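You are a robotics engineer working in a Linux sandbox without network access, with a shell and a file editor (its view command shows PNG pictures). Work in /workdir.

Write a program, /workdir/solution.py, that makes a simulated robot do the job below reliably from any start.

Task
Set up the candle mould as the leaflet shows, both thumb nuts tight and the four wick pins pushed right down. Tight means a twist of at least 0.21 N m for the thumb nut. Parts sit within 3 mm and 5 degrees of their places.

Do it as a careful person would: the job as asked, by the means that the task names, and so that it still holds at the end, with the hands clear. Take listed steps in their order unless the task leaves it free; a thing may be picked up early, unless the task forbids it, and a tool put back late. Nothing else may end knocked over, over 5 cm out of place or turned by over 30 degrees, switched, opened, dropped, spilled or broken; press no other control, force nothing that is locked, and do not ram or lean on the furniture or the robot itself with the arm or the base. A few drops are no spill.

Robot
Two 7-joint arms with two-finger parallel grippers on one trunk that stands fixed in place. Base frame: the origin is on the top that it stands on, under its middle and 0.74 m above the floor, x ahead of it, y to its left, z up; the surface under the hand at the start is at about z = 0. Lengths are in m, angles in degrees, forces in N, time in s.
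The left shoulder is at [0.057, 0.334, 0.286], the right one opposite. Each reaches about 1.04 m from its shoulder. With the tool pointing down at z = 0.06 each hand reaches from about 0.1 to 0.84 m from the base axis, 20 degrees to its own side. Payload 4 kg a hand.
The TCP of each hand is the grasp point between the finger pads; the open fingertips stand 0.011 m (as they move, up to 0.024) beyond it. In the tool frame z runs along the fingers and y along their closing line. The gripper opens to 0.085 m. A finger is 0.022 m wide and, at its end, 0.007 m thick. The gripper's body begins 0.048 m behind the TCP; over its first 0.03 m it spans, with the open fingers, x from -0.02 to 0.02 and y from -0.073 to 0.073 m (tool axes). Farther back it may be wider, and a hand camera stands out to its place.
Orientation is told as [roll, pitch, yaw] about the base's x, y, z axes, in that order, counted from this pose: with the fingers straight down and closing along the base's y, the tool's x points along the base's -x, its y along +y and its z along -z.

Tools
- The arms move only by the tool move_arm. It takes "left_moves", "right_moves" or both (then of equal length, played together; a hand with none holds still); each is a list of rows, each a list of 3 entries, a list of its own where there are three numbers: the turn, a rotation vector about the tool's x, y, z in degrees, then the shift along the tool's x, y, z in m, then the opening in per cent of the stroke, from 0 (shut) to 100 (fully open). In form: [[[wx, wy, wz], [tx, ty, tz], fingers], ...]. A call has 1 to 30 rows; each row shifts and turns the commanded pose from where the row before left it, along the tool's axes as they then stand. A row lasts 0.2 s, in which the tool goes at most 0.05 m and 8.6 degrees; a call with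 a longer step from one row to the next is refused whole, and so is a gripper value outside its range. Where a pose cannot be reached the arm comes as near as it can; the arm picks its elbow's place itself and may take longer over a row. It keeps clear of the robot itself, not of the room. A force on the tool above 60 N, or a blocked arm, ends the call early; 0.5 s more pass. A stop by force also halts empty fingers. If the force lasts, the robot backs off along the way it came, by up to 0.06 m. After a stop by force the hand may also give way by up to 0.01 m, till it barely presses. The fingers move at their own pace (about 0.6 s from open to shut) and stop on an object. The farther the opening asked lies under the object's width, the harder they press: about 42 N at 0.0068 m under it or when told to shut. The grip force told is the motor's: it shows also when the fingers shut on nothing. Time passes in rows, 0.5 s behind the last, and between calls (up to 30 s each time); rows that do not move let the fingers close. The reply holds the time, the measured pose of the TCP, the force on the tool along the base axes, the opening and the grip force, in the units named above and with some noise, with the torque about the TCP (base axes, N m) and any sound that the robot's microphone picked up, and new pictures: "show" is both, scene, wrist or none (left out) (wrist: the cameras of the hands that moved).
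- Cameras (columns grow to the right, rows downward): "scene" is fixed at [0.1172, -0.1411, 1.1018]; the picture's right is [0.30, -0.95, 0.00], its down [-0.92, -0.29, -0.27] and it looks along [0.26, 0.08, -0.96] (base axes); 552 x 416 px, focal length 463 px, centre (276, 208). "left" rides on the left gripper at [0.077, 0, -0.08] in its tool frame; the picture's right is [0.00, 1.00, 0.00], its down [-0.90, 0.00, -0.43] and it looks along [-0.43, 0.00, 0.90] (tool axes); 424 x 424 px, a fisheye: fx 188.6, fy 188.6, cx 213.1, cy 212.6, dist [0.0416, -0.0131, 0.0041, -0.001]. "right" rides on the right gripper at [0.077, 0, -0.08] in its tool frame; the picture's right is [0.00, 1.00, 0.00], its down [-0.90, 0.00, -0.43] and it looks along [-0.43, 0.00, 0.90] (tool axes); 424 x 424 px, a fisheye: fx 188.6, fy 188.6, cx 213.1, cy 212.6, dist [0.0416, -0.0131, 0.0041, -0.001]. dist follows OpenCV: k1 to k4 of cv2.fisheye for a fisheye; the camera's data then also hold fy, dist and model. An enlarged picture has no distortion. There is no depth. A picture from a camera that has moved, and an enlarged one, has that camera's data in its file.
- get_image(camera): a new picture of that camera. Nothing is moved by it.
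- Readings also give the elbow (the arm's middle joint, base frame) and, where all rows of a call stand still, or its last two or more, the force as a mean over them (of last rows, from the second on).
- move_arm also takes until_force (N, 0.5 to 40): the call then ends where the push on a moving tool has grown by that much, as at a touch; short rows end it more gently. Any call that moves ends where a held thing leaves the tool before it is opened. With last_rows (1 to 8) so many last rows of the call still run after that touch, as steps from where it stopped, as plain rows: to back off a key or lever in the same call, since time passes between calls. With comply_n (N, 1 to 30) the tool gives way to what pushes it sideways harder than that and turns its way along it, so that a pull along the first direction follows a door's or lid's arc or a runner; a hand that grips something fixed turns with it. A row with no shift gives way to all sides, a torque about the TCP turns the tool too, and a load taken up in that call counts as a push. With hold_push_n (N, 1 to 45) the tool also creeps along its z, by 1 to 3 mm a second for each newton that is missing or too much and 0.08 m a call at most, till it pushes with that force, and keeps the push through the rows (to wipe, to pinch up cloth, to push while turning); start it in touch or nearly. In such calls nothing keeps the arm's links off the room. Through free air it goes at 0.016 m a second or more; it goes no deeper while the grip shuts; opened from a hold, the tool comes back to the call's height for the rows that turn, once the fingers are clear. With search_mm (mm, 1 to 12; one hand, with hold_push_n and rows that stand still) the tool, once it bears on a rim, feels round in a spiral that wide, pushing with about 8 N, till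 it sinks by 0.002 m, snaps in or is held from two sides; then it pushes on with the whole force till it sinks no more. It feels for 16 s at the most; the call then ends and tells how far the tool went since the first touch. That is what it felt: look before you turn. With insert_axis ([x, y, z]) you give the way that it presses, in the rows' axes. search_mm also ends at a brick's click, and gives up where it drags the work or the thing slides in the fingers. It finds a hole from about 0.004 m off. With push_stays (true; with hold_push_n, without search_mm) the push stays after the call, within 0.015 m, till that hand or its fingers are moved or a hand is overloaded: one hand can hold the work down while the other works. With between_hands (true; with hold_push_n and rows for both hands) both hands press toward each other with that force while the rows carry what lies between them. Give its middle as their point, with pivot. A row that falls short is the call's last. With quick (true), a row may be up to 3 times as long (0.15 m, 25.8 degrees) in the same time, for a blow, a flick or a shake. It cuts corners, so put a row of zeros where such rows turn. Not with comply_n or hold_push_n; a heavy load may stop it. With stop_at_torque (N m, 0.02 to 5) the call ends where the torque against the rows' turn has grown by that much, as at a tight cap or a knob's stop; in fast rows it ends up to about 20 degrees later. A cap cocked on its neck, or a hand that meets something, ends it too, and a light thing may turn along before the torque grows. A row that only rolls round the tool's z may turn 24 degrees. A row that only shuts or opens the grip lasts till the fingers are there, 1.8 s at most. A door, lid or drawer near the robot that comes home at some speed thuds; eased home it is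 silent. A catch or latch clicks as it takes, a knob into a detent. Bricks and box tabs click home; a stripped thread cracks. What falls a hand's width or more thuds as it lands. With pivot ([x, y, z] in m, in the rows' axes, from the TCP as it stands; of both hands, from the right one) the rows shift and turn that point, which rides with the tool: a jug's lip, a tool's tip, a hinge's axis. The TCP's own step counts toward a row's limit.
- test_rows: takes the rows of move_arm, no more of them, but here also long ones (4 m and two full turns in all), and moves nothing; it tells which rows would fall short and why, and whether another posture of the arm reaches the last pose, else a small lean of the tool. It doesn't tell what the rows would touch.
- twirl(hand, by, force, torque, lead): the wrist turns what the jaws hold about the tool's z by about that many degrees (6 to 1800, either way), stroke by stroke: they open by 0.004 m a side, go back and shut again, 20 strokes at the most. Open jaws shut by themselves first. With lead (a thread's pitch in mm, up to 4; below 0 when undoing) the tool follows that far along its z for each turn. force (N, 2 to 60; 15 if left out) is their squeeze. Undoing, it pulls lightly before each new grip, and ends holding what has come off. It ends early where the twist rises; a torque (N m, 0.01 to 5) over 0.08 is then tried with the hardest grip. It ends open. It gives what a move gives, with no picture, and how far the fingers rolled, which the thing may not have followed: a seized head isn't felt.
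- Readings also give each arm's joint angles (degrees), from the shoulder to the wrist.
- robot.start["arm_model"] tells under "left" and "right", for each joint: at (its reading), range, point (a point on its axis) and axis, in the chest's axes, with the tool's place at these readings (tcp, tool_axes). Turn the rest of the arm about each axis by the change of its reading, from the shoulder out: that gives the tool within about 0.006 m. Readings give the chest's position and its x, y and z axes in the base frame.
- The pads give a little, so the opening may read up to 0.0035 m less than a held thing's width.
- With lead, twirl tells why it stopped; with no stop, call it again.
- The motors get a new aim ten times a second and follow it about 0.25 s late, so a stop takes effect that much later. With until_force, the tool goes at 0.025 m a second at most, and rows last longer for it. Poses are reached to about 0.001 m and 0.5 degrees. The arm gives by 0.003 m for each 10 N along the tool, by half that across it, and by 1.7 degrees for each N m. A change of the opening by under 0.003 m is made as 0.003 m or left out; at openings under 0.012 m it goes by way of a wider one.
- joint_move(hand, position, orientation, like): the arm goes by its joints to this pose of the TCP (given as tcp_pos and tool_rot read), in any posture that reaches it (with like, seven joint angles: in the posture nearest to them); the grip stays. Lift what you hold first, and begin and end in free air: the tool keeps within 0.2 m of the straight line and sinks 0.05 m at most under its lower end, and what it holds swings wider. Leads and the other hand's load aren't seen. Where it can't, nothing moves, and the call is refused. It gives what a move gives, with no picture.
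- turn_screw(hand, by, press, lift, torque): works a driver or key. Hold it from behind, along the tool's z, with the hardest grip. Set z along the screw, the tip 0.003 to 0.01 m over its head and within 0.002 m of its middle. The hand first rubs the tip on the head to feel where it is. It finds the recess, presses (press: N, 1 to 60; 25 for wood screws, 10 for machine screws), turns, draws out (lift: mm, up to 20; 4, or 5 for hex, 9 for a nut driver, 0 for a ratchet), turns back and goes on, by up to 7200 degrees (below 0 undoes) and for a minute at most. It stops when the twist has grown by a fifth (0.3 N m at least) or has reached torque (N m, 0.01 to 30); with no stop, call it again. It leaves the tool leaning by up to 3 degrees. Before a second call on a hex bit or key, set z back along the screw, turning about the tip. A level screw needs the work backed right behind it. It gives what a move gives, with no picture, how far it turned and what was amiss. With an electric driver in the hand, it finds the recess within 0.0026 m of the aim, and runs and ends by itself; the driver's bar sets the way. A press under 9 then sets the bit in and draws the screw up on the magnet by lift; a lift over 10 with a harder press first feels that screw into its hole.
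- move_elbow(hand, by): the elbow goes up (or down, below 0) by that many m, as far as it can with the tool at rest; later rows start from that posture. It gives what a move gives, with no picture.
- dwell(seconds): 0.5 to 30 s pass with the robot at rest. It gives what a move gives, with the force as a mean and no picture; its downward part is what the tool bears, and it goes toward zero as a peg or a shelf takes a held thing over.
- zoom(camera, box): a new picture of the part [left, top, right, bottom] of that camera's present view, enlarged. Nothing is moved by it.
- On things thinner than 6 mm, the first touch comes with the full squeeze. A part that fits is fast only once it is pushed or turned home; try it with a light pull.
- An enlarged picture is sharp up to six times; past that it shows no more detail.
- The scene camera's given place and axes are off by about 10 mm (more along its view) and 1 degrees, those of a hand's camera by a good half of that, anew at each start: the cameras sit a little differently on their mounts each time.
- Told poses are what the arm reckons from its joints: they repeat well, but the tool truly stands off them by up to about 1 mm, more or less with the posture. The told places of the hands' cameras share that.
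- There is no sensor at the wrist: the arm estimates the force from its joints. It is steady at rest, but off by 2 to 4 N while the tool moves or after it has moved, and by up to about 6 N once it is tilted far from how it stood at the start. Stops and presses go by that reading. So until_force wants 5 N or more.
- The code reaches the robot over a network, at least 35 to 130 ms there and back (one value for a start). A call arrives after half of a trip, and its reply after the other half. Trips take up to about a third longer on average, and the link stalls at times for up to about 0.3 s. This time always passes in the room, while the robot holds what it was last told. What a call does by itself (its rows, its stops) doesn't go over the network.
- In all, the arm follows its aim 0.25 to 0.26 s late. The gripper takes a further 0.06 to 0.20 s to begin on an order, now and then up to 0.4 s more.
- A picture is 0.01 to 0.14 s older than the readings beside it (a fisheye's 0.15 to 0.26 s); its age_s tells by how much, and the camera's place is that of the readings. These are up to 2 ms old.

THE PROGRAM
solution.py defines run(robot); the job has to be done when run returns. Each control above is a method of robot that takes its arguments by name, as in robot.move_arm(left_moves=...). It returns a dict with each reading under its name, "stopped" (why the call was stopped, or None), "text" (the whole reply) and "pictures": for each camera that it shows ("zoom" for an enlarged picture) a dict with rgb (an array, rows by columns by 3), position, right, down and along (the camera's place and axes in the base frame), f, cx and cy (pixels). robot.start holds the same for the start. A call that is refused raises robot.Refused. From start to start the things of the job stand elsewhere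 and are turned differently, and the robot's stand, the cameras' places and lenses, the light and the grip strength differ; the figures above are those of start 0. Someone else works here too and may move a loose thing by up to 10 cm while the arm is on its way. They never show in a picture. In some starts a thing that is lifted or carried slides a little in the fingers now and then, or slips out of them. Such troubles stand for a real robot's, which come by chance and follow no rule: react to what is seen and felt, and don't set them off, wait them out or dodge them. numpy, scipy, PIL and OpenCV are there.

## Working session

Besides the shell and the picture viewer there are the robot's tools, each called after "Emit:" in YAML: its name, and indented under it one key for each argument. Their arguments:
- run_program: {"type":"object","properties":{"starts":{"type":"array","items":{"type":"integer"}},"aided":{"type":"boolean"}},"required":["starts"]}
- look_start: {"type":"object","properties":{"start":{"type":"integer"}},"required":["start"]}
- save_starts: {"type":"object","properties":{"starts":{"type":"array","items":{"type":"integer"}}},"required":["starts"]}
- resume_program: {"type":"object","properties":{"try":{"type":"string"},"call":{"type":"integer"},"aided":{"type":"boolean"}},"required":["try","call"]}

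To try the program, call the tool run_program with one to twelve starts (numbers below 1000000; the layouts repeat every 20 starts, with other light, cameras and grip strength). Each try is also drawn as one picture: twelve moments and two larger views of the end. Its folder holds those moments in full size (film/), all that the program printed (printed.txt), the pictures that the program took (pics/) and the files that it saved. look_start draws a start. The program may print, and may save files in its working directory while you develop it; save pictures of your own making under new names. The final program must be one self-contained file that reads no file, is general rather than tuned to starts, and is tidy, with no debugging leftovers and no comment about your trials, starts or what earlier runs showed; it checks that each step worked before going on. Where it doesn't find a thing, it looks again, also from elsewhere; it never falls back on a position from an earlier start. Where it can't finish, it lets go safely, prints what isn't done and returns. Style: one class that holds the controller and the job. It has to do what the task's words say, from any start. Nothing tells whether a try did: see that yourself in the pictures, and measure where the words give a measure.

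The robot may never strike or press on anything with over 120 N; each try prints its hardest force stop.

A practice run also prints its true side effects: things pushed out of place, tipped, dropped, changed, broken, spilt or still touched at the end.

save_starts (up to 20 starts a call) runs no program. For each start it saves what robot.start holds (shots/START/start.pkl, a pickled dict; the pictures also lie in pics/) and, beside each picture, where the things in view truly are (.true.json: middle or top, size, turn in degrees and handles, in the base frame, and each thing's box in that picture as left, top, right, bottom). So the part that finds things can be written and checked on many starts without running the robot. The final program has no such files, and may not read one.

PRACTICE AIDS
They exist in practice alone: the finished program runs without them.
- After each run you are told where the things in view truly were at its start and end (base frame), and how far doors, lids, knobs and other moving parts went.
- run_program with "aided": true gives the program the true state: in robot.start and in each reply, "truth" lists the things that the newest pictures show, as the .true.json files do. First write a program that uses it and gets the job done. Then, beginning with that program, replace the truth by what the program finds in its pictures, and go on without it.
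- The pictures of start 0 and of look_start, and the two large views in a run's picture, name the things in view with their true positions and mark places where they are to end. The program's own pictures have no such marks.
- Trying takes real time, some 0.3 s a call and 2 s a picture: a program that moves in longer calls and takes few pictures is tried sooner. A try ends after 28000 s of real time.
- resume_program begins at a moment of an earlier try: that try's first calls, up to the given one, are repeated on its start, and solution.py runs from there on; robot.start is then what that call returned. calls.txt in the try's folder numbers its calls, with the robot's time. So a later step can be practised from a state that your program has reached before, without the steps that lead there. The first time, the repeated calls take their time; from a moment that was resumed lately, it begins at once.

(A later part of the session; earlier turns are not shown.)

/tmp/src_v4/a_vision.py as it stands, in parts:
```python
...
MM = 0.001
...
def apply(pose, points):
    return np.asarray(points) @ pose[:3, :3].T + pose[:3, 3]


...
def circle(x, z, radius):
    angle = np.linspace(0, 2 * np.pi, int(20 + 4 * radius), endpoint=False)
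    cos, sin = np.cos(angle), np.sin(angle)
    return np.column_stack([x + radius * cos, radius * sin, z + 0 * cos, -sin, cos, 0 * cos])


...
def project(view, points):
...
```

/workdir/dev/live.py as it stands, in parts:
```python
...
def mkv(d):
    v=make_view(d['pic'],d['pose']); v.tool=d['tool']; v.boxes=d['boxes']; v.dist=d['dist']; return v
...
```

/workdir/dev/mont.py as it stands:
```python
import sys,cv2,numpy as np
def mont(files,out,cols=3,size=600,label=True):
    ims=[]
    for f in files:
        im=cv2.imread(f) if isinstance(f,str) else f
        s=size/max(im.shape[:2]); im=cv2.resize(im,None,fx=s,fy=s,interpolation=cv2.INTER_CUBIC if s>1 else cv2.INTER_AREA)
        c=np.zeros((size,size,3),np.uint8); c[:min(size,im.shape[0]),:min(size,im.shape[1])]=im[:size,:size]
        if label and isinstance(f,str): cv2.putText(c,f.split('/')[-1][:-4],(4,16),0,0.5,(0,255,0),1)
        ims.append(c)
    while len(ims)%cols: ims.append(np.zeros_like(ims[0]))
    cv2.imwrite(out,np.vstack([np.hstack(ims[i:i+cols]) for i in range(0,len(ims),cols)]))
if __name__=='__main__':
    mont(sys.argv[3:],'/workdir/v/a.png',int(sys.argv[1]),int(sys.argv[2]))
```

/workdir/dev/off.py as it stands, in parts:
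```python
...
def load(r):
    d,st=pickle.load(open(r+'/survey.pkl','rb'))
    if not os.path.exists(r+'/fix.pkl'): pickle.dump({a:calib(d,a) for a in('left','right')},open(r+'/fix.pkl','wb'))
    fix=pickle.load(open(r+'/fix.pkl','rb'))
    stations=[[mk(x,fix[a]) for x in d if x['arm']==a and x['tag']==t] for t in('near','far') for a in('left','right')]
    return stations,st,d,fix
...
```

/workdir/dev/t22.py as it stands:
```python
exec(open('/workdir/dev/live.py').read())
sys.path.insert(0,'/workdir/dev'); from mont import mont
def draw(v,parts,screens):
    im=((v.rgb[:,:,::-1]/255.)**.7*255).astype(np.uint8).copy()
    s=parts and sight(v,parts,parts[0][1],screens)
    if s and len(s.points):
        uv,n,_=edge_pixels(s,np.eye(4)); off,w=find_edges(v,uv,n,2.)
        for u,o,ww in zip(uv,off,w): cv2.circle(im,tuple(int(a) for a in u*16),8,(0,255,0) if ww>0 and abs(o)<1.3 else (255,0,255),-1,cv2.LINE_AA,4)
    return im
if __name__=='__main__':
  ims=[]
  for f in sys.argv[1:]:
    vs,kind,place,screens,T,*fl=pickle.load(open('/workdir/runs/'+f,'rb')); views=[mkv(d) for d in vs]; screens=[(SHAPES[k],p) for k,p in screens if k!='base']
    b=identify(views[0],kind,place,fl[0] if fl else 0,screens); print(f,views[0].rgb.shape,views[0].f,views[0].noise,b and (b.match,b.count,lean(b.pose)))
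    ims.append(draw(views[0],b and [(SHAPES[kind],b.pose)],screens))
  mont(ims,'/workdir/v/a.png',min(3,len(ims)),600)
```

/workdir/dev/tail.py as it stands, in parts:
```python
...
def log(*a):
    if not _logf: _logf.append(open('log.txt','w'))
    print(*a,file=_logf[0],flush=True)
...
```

View /workdir/v/a.png

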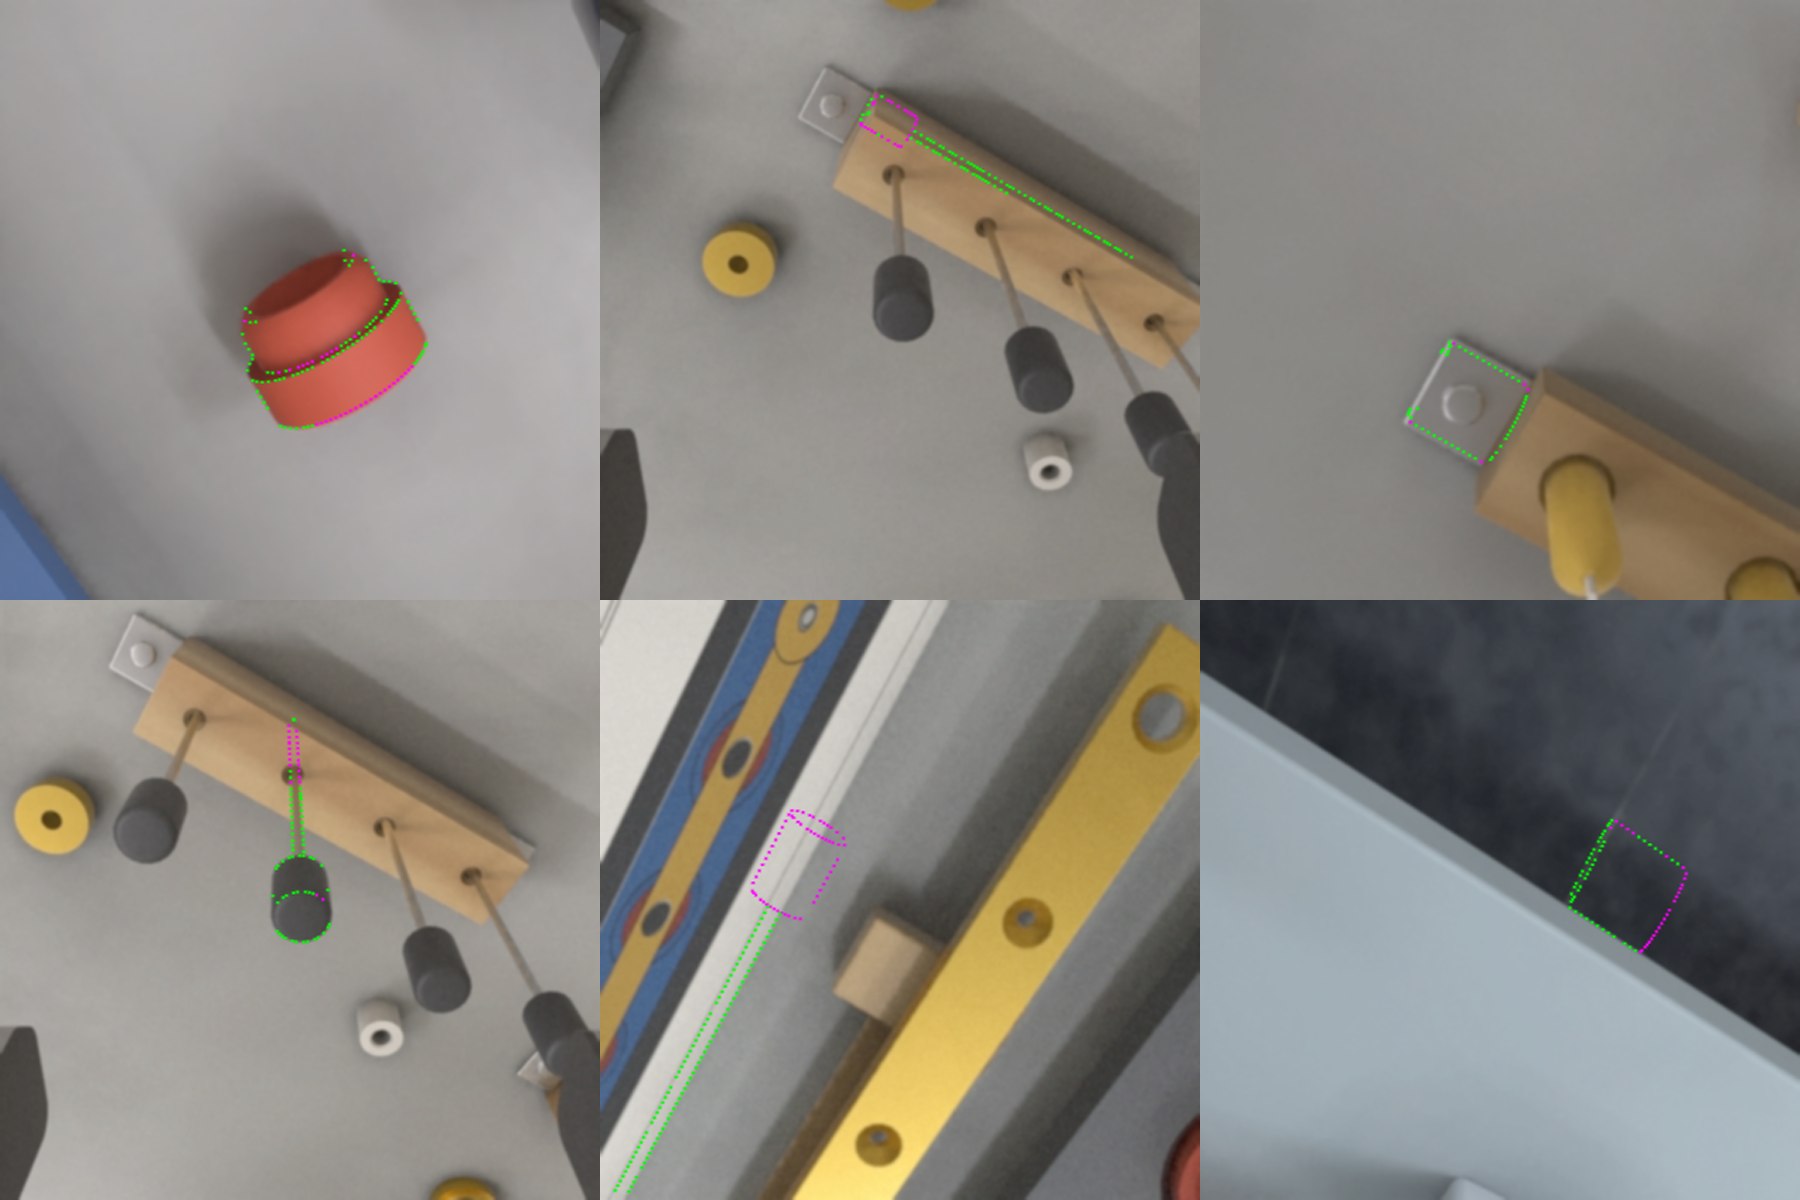

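```bash
cd /workdir && python dev/mont.py 2 700 runs/019_start146/f08{53,57,63}.jpg runs/019_start132/f0621.jpg
```

```text
(no output)
```

View /workdir/v/a.png

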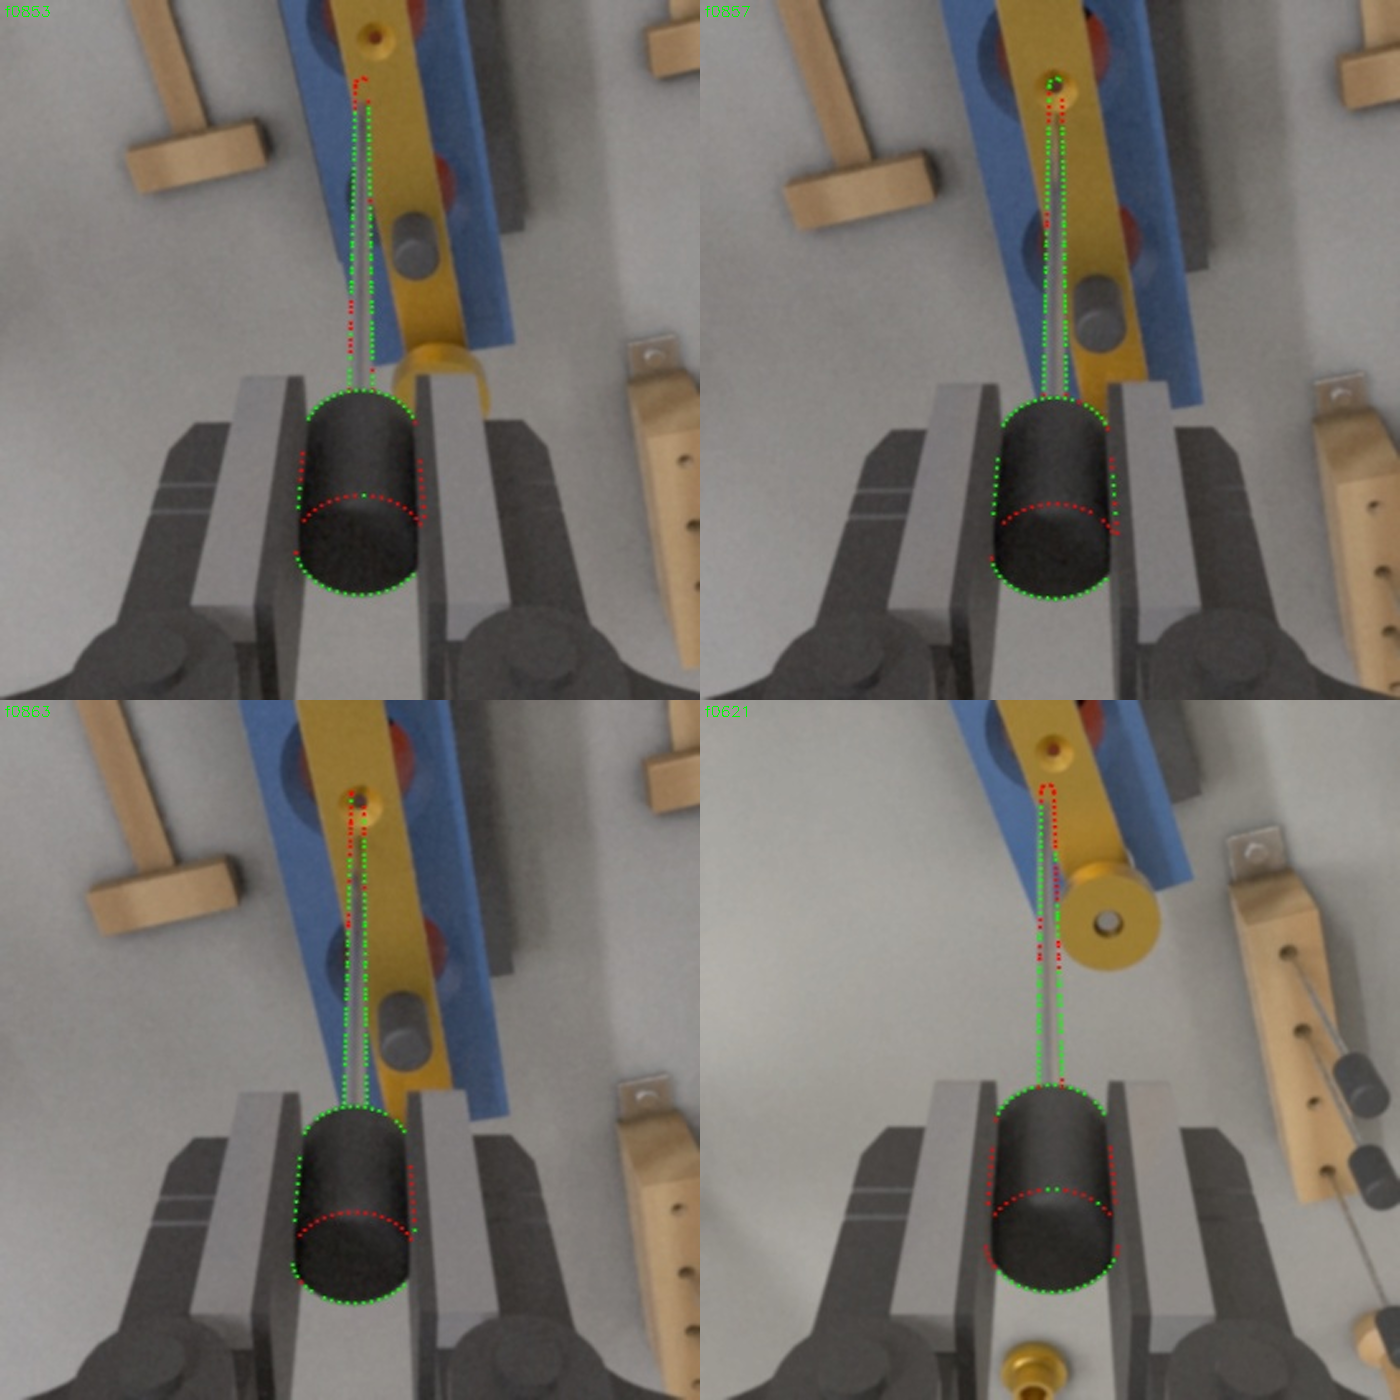

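```bash
cd /workdir && cat > /tmp/a.py <<'EOF'
exec(open('/workdir/dev/t22.py').read().split("if __name__")[0])
import re
# first in-hand looks of pins
out=[]
for d in sorted(glob.glob('/workdir/runs/019*')):
    prev=''
    for l in open(d+'/log.txt'):
        m=re.match(r'\s+fit (\w+) pin #(\d+) (.*)',l)
        if m:
            if m[1]=='look_in_hand' and prev=='locate': f=f'{d}/f{int(m[2]):04d}.pkl'; print(d[-3:],m[2],m[3],os.path.exists(f)); out+=[f]*os.path.exists(f)
            prev=m[1]
pickle.dump(out,open('/tmp/pins.pkl','wb'))
ims=[]
for f in out[:12:2]:
    vs,parts,pivot,res,scr=pickle.load(open(f,'rb')); v=mkv(vs[0]); pose=pivot@parts[0][1]; rgb=vs[0]['pic']['rgb'][:,:,::-1]
    for z,h in ((8,30),(146,75)):
        u=project(v,apply(pose,(0,0,z*MM))); k=300/h/2
        im=cv2.warpAffine(rgb,np.array([[k,0,150-k*u[0]],[0,k,150-k*u[1]]]),(300,300),flags=cv2.INTER_CUBIC); im=np.uint8((im/255.)**.6*255)
        if z<20:
            for zz in (0,5,10,15,20): cv2.circle(im,tuple(np.int32((project(v,apply(pose,(0,0,zz*MM)))-u)*k+150+(25,0))),2,(0,0,255),-1)
        ims.append(im)
mont(ims[::2]+ims[1::2],'/workdir/v/a.png',6,300)
EOF
python /tmp/a.py
```

```text
132 621 [ 0.7 -0.   0. ][0.4 0.6 0. ] m0.62 n101 True
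132 658 [ 0.1  0.  -0.8][ 0.8 -0.6  0. ] m0.72 n117 False
132 692 [-0.7 -0.   0.8][0.7 1.  0. ] m0.76 n122 False
132 726 [ 0.7 -0.   0.4][-0.8  0.   0. ] m0.70 n113 False
137 647 [ 1.9 -0.1 -0.1][ 0.6 -1.5  0. ] m0.79 n125 False
137 681 [-0.1 -0.1 -0.2][ 0.5 -0.8 -0. ] m0.80 n132 False
137 715 [-0.3 -0.1  1. ][0.3 0.6 0. ] m0.77 n116 False
137 752 [ 0.8 -0.2  0. ][-0.5 -0.3 -0. ] m0.77 n119 False
138 694 [ 0.4  0.  -0.2][-0.9 -1.3 -0. ] m0.79 n127 False
138 872 [ 0.5  0.1 -0.2][-0.4 -1.9 -0. ] m0.65 n105 True
138 909 [ 0.2  0.  -0.1][-0.8 -0.7 -0. ] m0.77 n121 False
146 813 [ 0.5  0.  -0.5][-0.8 -1.1 -0. ] m0.74 n120 False
146 853 [-0.8  0.1  0.9][ 0.9  1.6 -0. ] m0.69 n113 True
149 1070 [ 0.3  0.  -0.3][-0.6 -0.5 -0. ] m0.68 n108 True
149 1106 [ 0.1 -0.1 -0.7][-0.7 -0.9 -0. ] m0.76 n126 False
149 1143 [ 0.5 -0.  -0.8][-0.1 -0.1 -0. ] m0.75 n123 False
```

View /workdir/v/a.png

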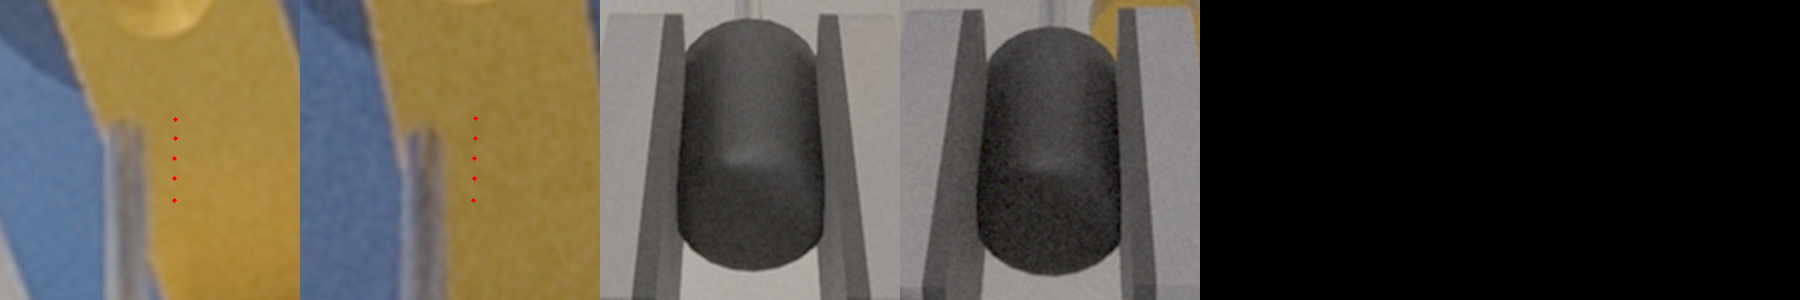

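```bash
cd /workdir && wc -l src/*.py dev/*.py && cat build.sh
```

```text
   411 src/a_vision.py
    37 src/b1_map.py
   318 src/b2_survey.py
   420 src/c_control.py
   656 src/d_job.py
    35 dev/ba.py
    74 dev/ctl0.py
    91 dev/d_explore.py
    36 dev/ex1.py
    22 dev/ex2.py
    46 dev/ex3.py
    65 dev/lib0.py
    31 dev/live.py
    72 dev/mock.py
    13 dev/mont.py
    50 dev/off.py
    22 dev/stats.py
     7 dev/sv.py
    20 dev/t1.py
    15 dev/t10.py
     7 dev/t11.py
    12 dev/t12.py
    10 dev/t13.py
    18 dev/t14.py
    26 dev/t15.py
    20 dev/t16.py
    15 dev/t17.py
    16 dev/t18.py
    20 dev/t19.py
    51 dev/t2.py
    62 dev/t20.py
     7 dev/t21.py
    16 dev/t22.py
    17 dev/t23.py
    29 dev/t3.py
    25 dev/t4.py
    11 dev/t5.py
    11 dev/t6.py
    10 dev/t7.py
    10 dev/t7b.py
    11 dev/t8.py
    14 dev/t9.py
   146 dev/tail.py
   150 dev/vis.py
    19 dev/x_drop.py
     1 dev/x_fast.py
    42 dev/x_nut.py
  3217 total
#!/bin/sh
cat src/*.py "$@" > solution.py && python -c "import ast;ast.parse(open('solution.py').read())"
```

```bash
cd /workdir && cat src/a_vision.py
```

```text
"""Sets up the candle mould: plugs, tubes, plate, spacers, bar, thumb nuts, wick pins.

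Parts are found in the hand cameras' pictures and measured by fitting their edges.
Every move is planned against a height map of the table. Poses are 4 x 4 matrices
in metres; the shapes of the parts and of the hand are given in millimetres.
"""
from contextlib import contextmanager, suppress
from functools import lru_cache
from itertools import product
from types import SimpleNamespace as Bag

import cv2
import numpy as np
from numpy.linalg import inv, norm
from scipy.spatial import cKDTree
from scipy.spatial.transform import Rotation

MM = 0.001
DEG = np.pi / 180
UNITS = np.repeat([MM, DEG], 3)


# ---------------------------------------------------------------- geometry

def turn(vector):
    return Rotation.from_rotvec(vector).as_matrix()


def twist(rotation):
    return Rotation.from_matrix(rotation[:3, :3]).as_rotvec()


def frame(rotation=np.eye(3), place=(0, 0, 0)):
    pose = np.eye(4)
    pose[:3, :3], pose[:3, 3] = rotation, place
    return pose


def shift(x=0.0, y=0.0, z=0.0):
    return frame(place=(x, y, z))


def spin(yaw=0.0, tilt=0.0, roll=0.0):
    return frame(Rotation.from_euler('xyz', [roll, tilt, yaw], degrees=True).as_matrix())


def apply(pose, points):
    return np.asarray(points) @ pose[:3, :3].T + pose[:3, 3]


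def unit(vectors):
    return vectors / (norm(vectors, axis=-1, keepdims=True) + 1e-12)


def lean(pose):
    """Angle between the pose's z axis and the vertical, in degrees."""
    return float(np.arccos(np.clip(pose[2, 2], -1, 1)) / DEG)


def heading(pose):
    """Turn of the pose's x axis about the vertical, in degrees."""
    return np.arctan2(pose[1, 0], pose[0, 0]) / DEG


def apart(one, other):
    """Level distance between two poses."""
    return norm(one[:2, 3] - other[:2, 3])


def at_height(pose, z):
    return shift(z=z - pose[2, 3]) @ pose


DOWN = frame(np.diag([-1.0, 1.0, -1.0]))


# ------------------------------------------------------------------ shapes

def segment(start, end):
    """Points along a straight edge, each with the edge's direction."""
    start, end = np.array(start, float), np.array(end, float)
    count = max(2, int(norm(end - start) / 1.5))
    points = start + np.outer((np.arange(count) + 0.5) / count, end - start)
    return np.hstack([points, np.tile(unit(end - start), (count, 1))])


def circle(x, z, radius):
    angle = np.linspace(0, 2 * np.pi, int(20 + 4 * radius), endpoint=False)
    cos, sin = np.cos(angle), np.sin(angle)
    return np.column_stack([x + radius * cos, radius * sin, z + 0 * cos, -sin, cos, 0 * cos])


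def shape(box=None, lathe=None, holes=(), lines=(), faint=()):
    """A box or a turned body (rows of height and radius) with turned holes along x.

    The body's edges at the faint heights show in a picture only where they are its outline.
    """
    form = Bag(lathe=None, faint=faint, holes=[(x, np.array(rows, float)) for x, rows in holes])
    edges = [segment(*line) for line in lines]
    edges += [circle(x, z, r) for x, rows in holes for z, r in rows]
    if lathe:
        form.lathe = np.array(lathe, float)
        edges += [circle(0, z, r) for z, r in lathe if z not in faint]
        box = (2 * form.lathe[:, 1].max(),) * 2 + (lathe[-1][0],)
    elif box:
        ring = [(x * box[0] / 2, y * box[1] / 2) for x, y in ((-1, -1), (1, -1), (1, 1), (-1, 1))]
        for here, before in zip(ring, ring[-1:] + ring):
            edges += [segment(here + (z,), before + (z,)) for z in (0, box[2])]
            edges.append(segment(here + (0,), here + (box[2],)))
    form.size = np.array(box or (0, 0, 0), float)
    form.bounds = form.size * [[-0.5, -0.5, 0], [0.5, 0.5, 1]]
    form.edges, form.reach = edges, norm(np.vstack(edges)[:, :3], axis=1).max()
    return form


def corners(form, pose):
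    box = np.stack(np.meshgrid(*form.bounds.T), -1).reshape(-1, 3)
    return apply(pose, box * MM)


def upside_down(kind):
    """The move that puts a part's top where its foot was."""
    return shift(z=SHAPES[kind].size[2] * MM) @ spin(0, 180)


def solid(form, points):
    """Tells which points, all within the shape's bounds, lie in its material."""
    x, y, z = np.moveaxis(points, -1, 0)
    full = (z > 0.05) & (z < form.size[2] - 0.05)
    if form.lathe is not None:
        full &= np.hypot(x, y) < np.interp(z, *form.lathe.T) - 0.1
    for middle, rows in form.holes:
        full &= (np.hypot(x - middle, y) > np.interp(z, *rows.T) + 0.1) | (z < rows[0, 0])
    return full


def pierce(bounds, pose, points, eye):
    """Where the rays from the points to the eye enter and leave each box."""
    back = inv(pose)
    start = apply(back, points) / MM
    ray = apply(back, eye) / MM - start
    reach, ray = norm(ray, axis=1), unit(ray) + 1e-9
    steps = (bounds[..., None, :] - start) / ray
    near = np.maximum(steps.min(-3).max(-1), 0.4)
    far = np.minimum(steps.max(-3).min(-1), reach)
    return start, ray, near, far


def hides(form, pose, points, eye):
    start, ray, near, far = pierce(form.bounds, pose, points, eye)
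    hit = far > near
    steps = near[hit, None] + np.outer((far - near)[hit], np.linspace(0, 1, 32) ** 1.5)
    hit[hit] = solid(form, start[hit, None] + ray[hit, None] * steps[..., None]).any(1)
    return hit


def silhouette(form, eye):
    """The side lines and faint edges of a turned body as seen from the eye (in the shape's frame)."""
    if form.lathe is None:
        return []
    lines, runs = [], np.diff(form.lathe, axis=0, prepend=0)
    for (z0, r0), (z1, r1), before, after in zip(form.lathe, form.lathe[1:], runs, runs[1:]):
        ratio = (r0 + (r1 - r0) * (eye[2] - z0) / (z1 - z0)) / (norm(eye[:2]) + 1e-9)
        if z1 - z0 > 2 and abs(ratio) < 0.95:
            for angle in np.arctan2(eye[1], eye[0]) + np.arccos(ratio) * np.array([-1, 1]):
                cos, sin = np.cos(angle), np.sin(angle)
                lines.append(segment((r0 * cos, r0 * sin, z0), (r1 * cos, r1 * sin, z1)))
        if z0 in form.faint:
            ring = circle(0, z0, r0)
            facing = [(ring[:, :2] @ eye[:2] / r0 - r0) * up - (eye[2] - z0) * out for up, out in (before, after)]
            lines.append(ring[np.prod(facing, axis=0) < 0])
    return lines


CELLS = (-90, -30, 30, 90)
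RODS = (-137.5, 137.5)
LONG = ('plate', 'bar')
REVERSIBLE = ('tube', 'spacer')
SHAPES = {
    'base': shape((320, 85, 20), holes=[(x, [(12, 20.5), (18, 20.5), (20, 22.4)]) for x in CELLS]),
    'rod': shape(lathe=[(0, 4), (145.3, 4), (146.5, 2.9)]),
    'plug': shape(lathe=[(0, 18.8), (1.2, 20), (14, 20), (14.01, 16.5), (21.8, 16.7), (26, 14.3)],
                  faint=(0, 1.2, 21.8), holes=[(0, [(0, 2.1), (13, 1.8), (26, 12.2)])]),
    'tube': shape(lathe=[(0, 20), (90, 20)], holes=[(0, [(0, 17), (89.2, 17)])]),
    'plate': shape((305, 54, 13), holes=[(x, [(7.7, 15.8), (13, 20.9)]) for x in CELLS]
                   + [(x, [(11, 4.4), (13, 6.35)]) for x in RODS]),
    'spacer': shape(lathe=[(0, 10), (20, 10)], holes=[(0, [(19, 4.5), (20, 5.5)])]),
    'bar': shape((305, 20, 10), holes=[(x, [(6.5, 1.9), (10, 5.25)]) for x in CELLS]
                 + [(x, [(8, 4.5), (10, 6.5)]) for x in RODS]),
    'nut': shape(lathe=[(0, 8), (4, 8), (4.01, 15), (16, 15)], holes=[(0, [(4, 4.2), (16, 4.2)])]),
    'pin': shape(lathe=[(0, 1.5), (136, 1.5), (136.01, 6.8), (154.5, 6.8)]),
}


# ---------------------------------------------------------------- the hand

def fingertip(width):
    """How far the fingertips stand beyond the TCP at this opening (mm)."""
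    return np.sqrt(57.5 ** 2 - (width / 2 - 5.6) ** 2) - 33


def finger_pads(width):
    """The edges of the finger pads that the hand's own camera sees."""
    end = fingertip(width) + 0.4
    root = end - 37.4
    lines = []
    for side in (-1, 1):
        face, seam, back = (side * (width / 2 + depth) for depth in (0.05, 1.6, 6.68))
        lines += [((11, y, root + 1), (11, y, end - 6)) for y in (face, seam, back)]
        lines += [((-11, face, root + 1), (-11, face, end - 6)), ((11, seam, root), (11, back, root)),
                  ((10, face, root), (-10, face, root)), ((5, face, end), (-5, face, end))]
    return shape(lines=lines)


def finger_boxes(width):
    """Boxes round the fingers, their links and the front of the gripper's body."""
    end, half = fingertip(width), width / 2
    rows = [(11, half, half + 7, end - 38, end), (11.5, half + 7, half + 13, end - 38, end - 6)]
    levels = np.linspace(end - 38, -66, 5)
    outer = np.linspace(half + 32, 62 + width / 7, 5)
    inner = np.linspace(half, 0, 5)
    rows += [(19.5, inner[k + 1], outer[k + 1], levels[k + 1], levels[k]) for k in range(4)]
    rows += [(19.5, 0, outer[-1], -95, -66), (20, 0, 38, -80, -48)]
    return np.array([[[-x, min(side * a, side * b), z0], [x, max(side * a, side * b), z1]]
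                     for x, a, b, z0, z1 in rows for side in (-1, 1)])


@lru_cache(maxsize=32)
def hand_points(width):
    """Points on the hand's outside, in metres in the tool frame."""
    others = [[[-55, -19, -120], [-30, 19, -79]], [[30, -20, -125], [99, 20, -79]],
              [[-45, -46, -165], [80, 46, -138]]]
    points = []
    for low, high in list(finger_boxes(width)) + others:
        axes = [np.linspace(a, b, int((b - a) / 5) + 2) for a, b in zip(low, high)]
        grid = np.stack(np.meshgrid(*axes), -1).reshape(-1, 3)
        points.append(grid[((grid == low) | (grid == high)).any(1)])
    for z in np.arange(-80, -360, -8):
        radius = np.interp(-z, [80, 100, 165, 170, 280, 300], [30, 38, 38, 46, 46, 52])
        points += [circle(0, z, r)[::4, :3] for r in (radius, radius - 6)]
    return np.vstack(points) * MM


# ------------------------------------------------------------------ vision

def camera_pose(picture):
    left, _, right = np.linalg.svd(np.column_stack([picture['right'], picture['down'], picture['along']]))
    return frame(left @ right, picture['position'])


def make_view(picture, pose):
    """A picture, taken from this pose, with its colour gradients and their noise."""
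    smooth = cv2.GaussianBlur(picture['rgb'].astype(np.float32), (0, 0), 1.0)
    gx, gy = (cv2.Sobel(smooth, cv2.CV_32F, *order, scale=16) for order in ((1, 0), (0, 1)))
    noise = max(32.0, float(np.median(np.sqrt((gx ** 2 + gy ** 2).sum(2)))))
    return Bag(pose=pose, f=picture['f'], centre=np.array([picture['cx'], picture['cy']]) - 0.5, dist=None,
               rgb=np.uint8(smooth), gx=np.int16(gx), gy=np.int16(gy), noise=noise)


def project(view, points):
    ray = (points - view.pose[:3, 3]) @ view.pose[:3, :3]
    if view.dist is None:
        return view.centre + view.f * ray[..., :2] / np.maximum(ray[..., 2:], 1e-4)
    angle = np.arctan2(norm(ray[..., :2], axis=-1), ray[..., 2])
    radius = view.f * angle * np.polyval([*view.dist[::-1], 1], angle ** 2)
    return view.centre + unit(ray[..., :2]) * radius[..., None]


def sample(image, pixels):
    flat = pixels.reshape(-1, 2).astype(np.float32)
    table = np.pad(flat, ((0, 512 - len(flat) % 512), (0, 0))).reshape(-1, 512, 2)
    values = cv2.remap(image, table, None, cv2.INTER_LINEAR).reshape((-1,) + image.shape[2:])
    return values[:len(flat)].reshape(pixels.shape[:-1] + image.shape[2:])


def in_sight(view, points, screens=()):
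    """Tells which points lie in the picture and are hidden by neither hand nor screens."""
    eye, pixels = view.pose[:3, 3], project(view, points)
    seen = ((pixels > 3) & (pixels < np.array(view.rgb.shape[1::-1]) - 4)).all(1)
    if view.boxes is not None:
        _, _, near, far = pierce(view.boxes, view.tool, points[seen], eye)
        seen[seen] = (far < near).all(0)
    for form, pose in screens:
        seen[seen] = ~hides(form, pose, points[seen], eye)
    return seen


def sight(view, parts, pivot, screens=()):
    """The edge points that the parts should show in the view; a fit moves them about pivot."""
    eye, rows = view.pose[:3, 3], []
    for form, pose in parts:
        for edge in form.edges + silhouette(form, apply(inv(pose), eye) / MM):
            rows.append(np.column_stack([apply(pose, edge[:, :3] * MM), edge[:, 3:] @ pose[:3, :3].T,
                                         np.full(len(edge), len(rows))]))
    rows = np.vstack(rows)
    cells = np.column_stack([project(view, rows[:, :3]) // 4, rows[:, 6]])
    rows = rows[np.unique(cells, axis=0, return_index=True)[1]]
    rows = rows[abs((unit(eye - rows[:, :3]) * rows[:, 3:6]).sum(1)) < 0.98]
    rows = rows[in_sight(view, rows[:, :3], [*parts, *screens])]
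    back = inv(pivot)
    found = Bag(view=view, pivot=pivot, points=apply(back, rows[:, :3]), along=rows[:, 3:6] @ back[:3, :3].T)
    if len(rows) > 8:
        pixels, normal, _ = edge_pixels(found, np.eye(4))
        near = cKDTree(pixels).query(pixels, 8)[1]
        gap = abs(((pixels[near] - pixels[:, None]) * normal[:, None]).sum(2))
        parallel = abs((normal[near] * normal[:, None]).sum(2)) > 0.9
        close = norm(pixels[near] - pixels[:, None], axis=2) < 8
        clear = ~(close & parallel & (gap < 3) & (rows[near, 6] != rows[:, None, 6])).any(1)
        found.points, found.along = found.points[clear], found.along[clear]
    return found


def edge_pixels(seen, change):
    """Pixels, edge normals and the pixels' derivatives by a further shift and turn."""
    pose = seen.pivot @ change
    points = apply(pose, seen.points)
    pixels = project(seen.view, points)
    by_shift = np.stack([(project(seen.view, points + 1e-5 * axis) - pixels) / 1e-5
                         for axis in pose[:3, :3].T], -1)
    along = unit(np.einsum('nij,nj->ni', by_shift, seen.along))
    slope = np.concatenate([by_shift, np.cross(seen.points[:, None], by_shift)], -1)
    return pixels, along[:, ::-1] * [-1, 1], slope


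def find_edges(view, pixels, normal, reach):
    """Offset along each normal to the likeliest edge within reach, and its weight."""
    half = int(np.ceil(reach)) + 1
    steps = np.arange(-half, half + 1.0)
    along = normal[:, ::-1] * [1, -1]
    probes = (pixels[:, None, None] + steps[:, None, None] * normal[:, None, None]
              + np.array([[-1.5], [0], [1.5]]) * along[:, None, None])
    gx, gy = sample(view.gx, probes).mean(2), sample(view.gy, probes).mean(2)
    across, lengthwise = (norm(gx * way[:, None, :1] + gy * way[:, None, 1:], axis=2)
                          for way in (normal, along))
    before, here, after = across[:, :-2], across[:, 1:-1], across[:, 2:]
    peak = (here >= before) & (here > after) & (here > 1.6 * view.noise) & (here > 2 * lengthwise[:, 1:-1])
    best = (peak * np.sqrt(here) * np.exp(-2 * (steps[1:-1] / half) ** 2)).argmax(1)
    before, here, after, peak = (a[np.arange(len(best)), best] for a in (before, here, after, peak))
    fine = np.clip(0.5 * (before - after) / (before - 2 * here + after - 1e-9), -0.5, 0.5)
    return steps[1:-1][best] + fine, peak * here ** 2 / (here ** 2 + (3 * view.noise) ** 2)


def edge_field(view, blur):
    """The picture's edge directions as double-angle vectors of length 0 to 1."""
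    gx, gy = np.float32(view.gx), np.float32(view.gy)
    xx, yy, xy = (np.einsum('ijk,ijk->ij', a, b) for a, b in ((gx, gx), (gy, gy), (gx, gy)))
    energy = xx + yy + (3 * view.noise) ** 2
    return cv2.GaussianBlur(np.dstack([(xx - yy) / energy, 2 * xy / energy]), (0, 0), blur)


def search(sights, spans, steps):
    """Tries a grid of shifts and turns; returns the one whose edges agree best."""
    axes = [np.arange(-round(span / step), round(span / step) + 1) * step for span, step in zip(spans, steps)]
    grid = np.stack(np.meshgrid(*axes), -1).reshape(-1, 6).astype(np.float32)
    score = -1e-3 * norm(grid / steps, axis=1)
    for seen in sights:
        if len(seen.points):
            pixels, normal, slope = (np.float32(a[::len(a) // 160 + 1]) for a in edge_pixels(seen, np.eye(4)))
            blur = max(0.5, 0.5 * np.median(abs(slope[..., :3]).max((1, 2))) * steps[0])
            probes = pixels + (grid @ slope.reshape(-1, 6).T).reshape(len(grid), -1, 2)
            doubled = np.column_stack([normal[:, 0] ** 2 - normal[:, 1] ** 2, 2 * normal.prod(1)])
            score += sample(edge_field(seen.view, blur), probes).reshape(len(grid), -1) @ doubled.ravel()
    best = grid[score.argmax()]
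    return frame(turn(best[3:]), best[:3])


def fit(sights, sigmas, offset=np.eye(4), reaches=(1.5, 1.0, 0.6, 0.6)):
    """Robust fit of the edges. The pivot already lies by offset from where it was expected."""
    sights = [seen for seen in sights if len(seen.points)]
    change, prior = np.eye(4), np.asarray(sigmas, float) ** -2
    if not sights:
        return Bag(change=change, match=0.0, count=0)
    for reach in reaches:
        rows = []
        for seen in sights:
            pixels, normal, slope = edge_pixels(seen, change)
            span = max(2.0, reach * MM * np.median(norm(slope[..., :3], axis=2)))
            rows.append(np.column_stack([np.einsum('ni,nij->nj', normal, slope),
                                         *find_edges(seen.view, pixels, normal, span),
                                         np.full(len(pixels), span / 4)]))
        rows = np.vstack(rows)
        slope, (gap, weight, scale) = rows[:, :6], rows[:, 6:].T
        moved = np.concatenate([(offset @ change)[:3, 3], twist(offset @ change)])
        step = np.zeros(6)
        for widen in (3, 2, 1, 1, 1, 1):
            trust = weight / (1 + ((gap - slope @ step) / (scale * widen)) ** 2) / 4
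            step = np.linalg.solve(slope.T @ (slope * trust[:, None]) + np.diag(prior),
                                   slope.T @ (trust * gap) - prior * moved)
        change = change @ frame(turn(step[3:]), step[:3])
    good = (weight > 0) & (abs(gap - slope @ step) < 2 * scale)
    return Bag(change=change, match=good.mean(), count=int(good.sum()))


def measure(views, parts, pivot, sigmas, spans=None, screens=()):
    """Where the rigid group of parts, given in the pivot's frame, really is.

    sigmas and spans hold three shifts in mm and three turns in degrees along the pivot's axes.
    """
    def sights(pose):
        return [sight(view, [(form, pose @ place) for form, place in parts], pose, screens) for view in views]

    offset = np.eye(4)
    if spans is not None:
        size = max(max(norm(place[:3, 3]) / MM, form.reach) for form, place in parts)
        steps = max(1.0, max(spans[:3]) / 14) * np.array([1, 1, 2] + [1 / max(size, 20) / DEG] * 3)
        while (2 * np.rint(spans / steps) + 1).prod() > 30000:
            steps *= 1.1
        offset = search(sights(pivot), np.array(spans) * UNITS, steps * UNITS)
    result = fit(sights(pivot @ offset), np.array(sigmas) * UNITS, offset)
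    result.pose = pivot @ offset @ result.change
    return result
```

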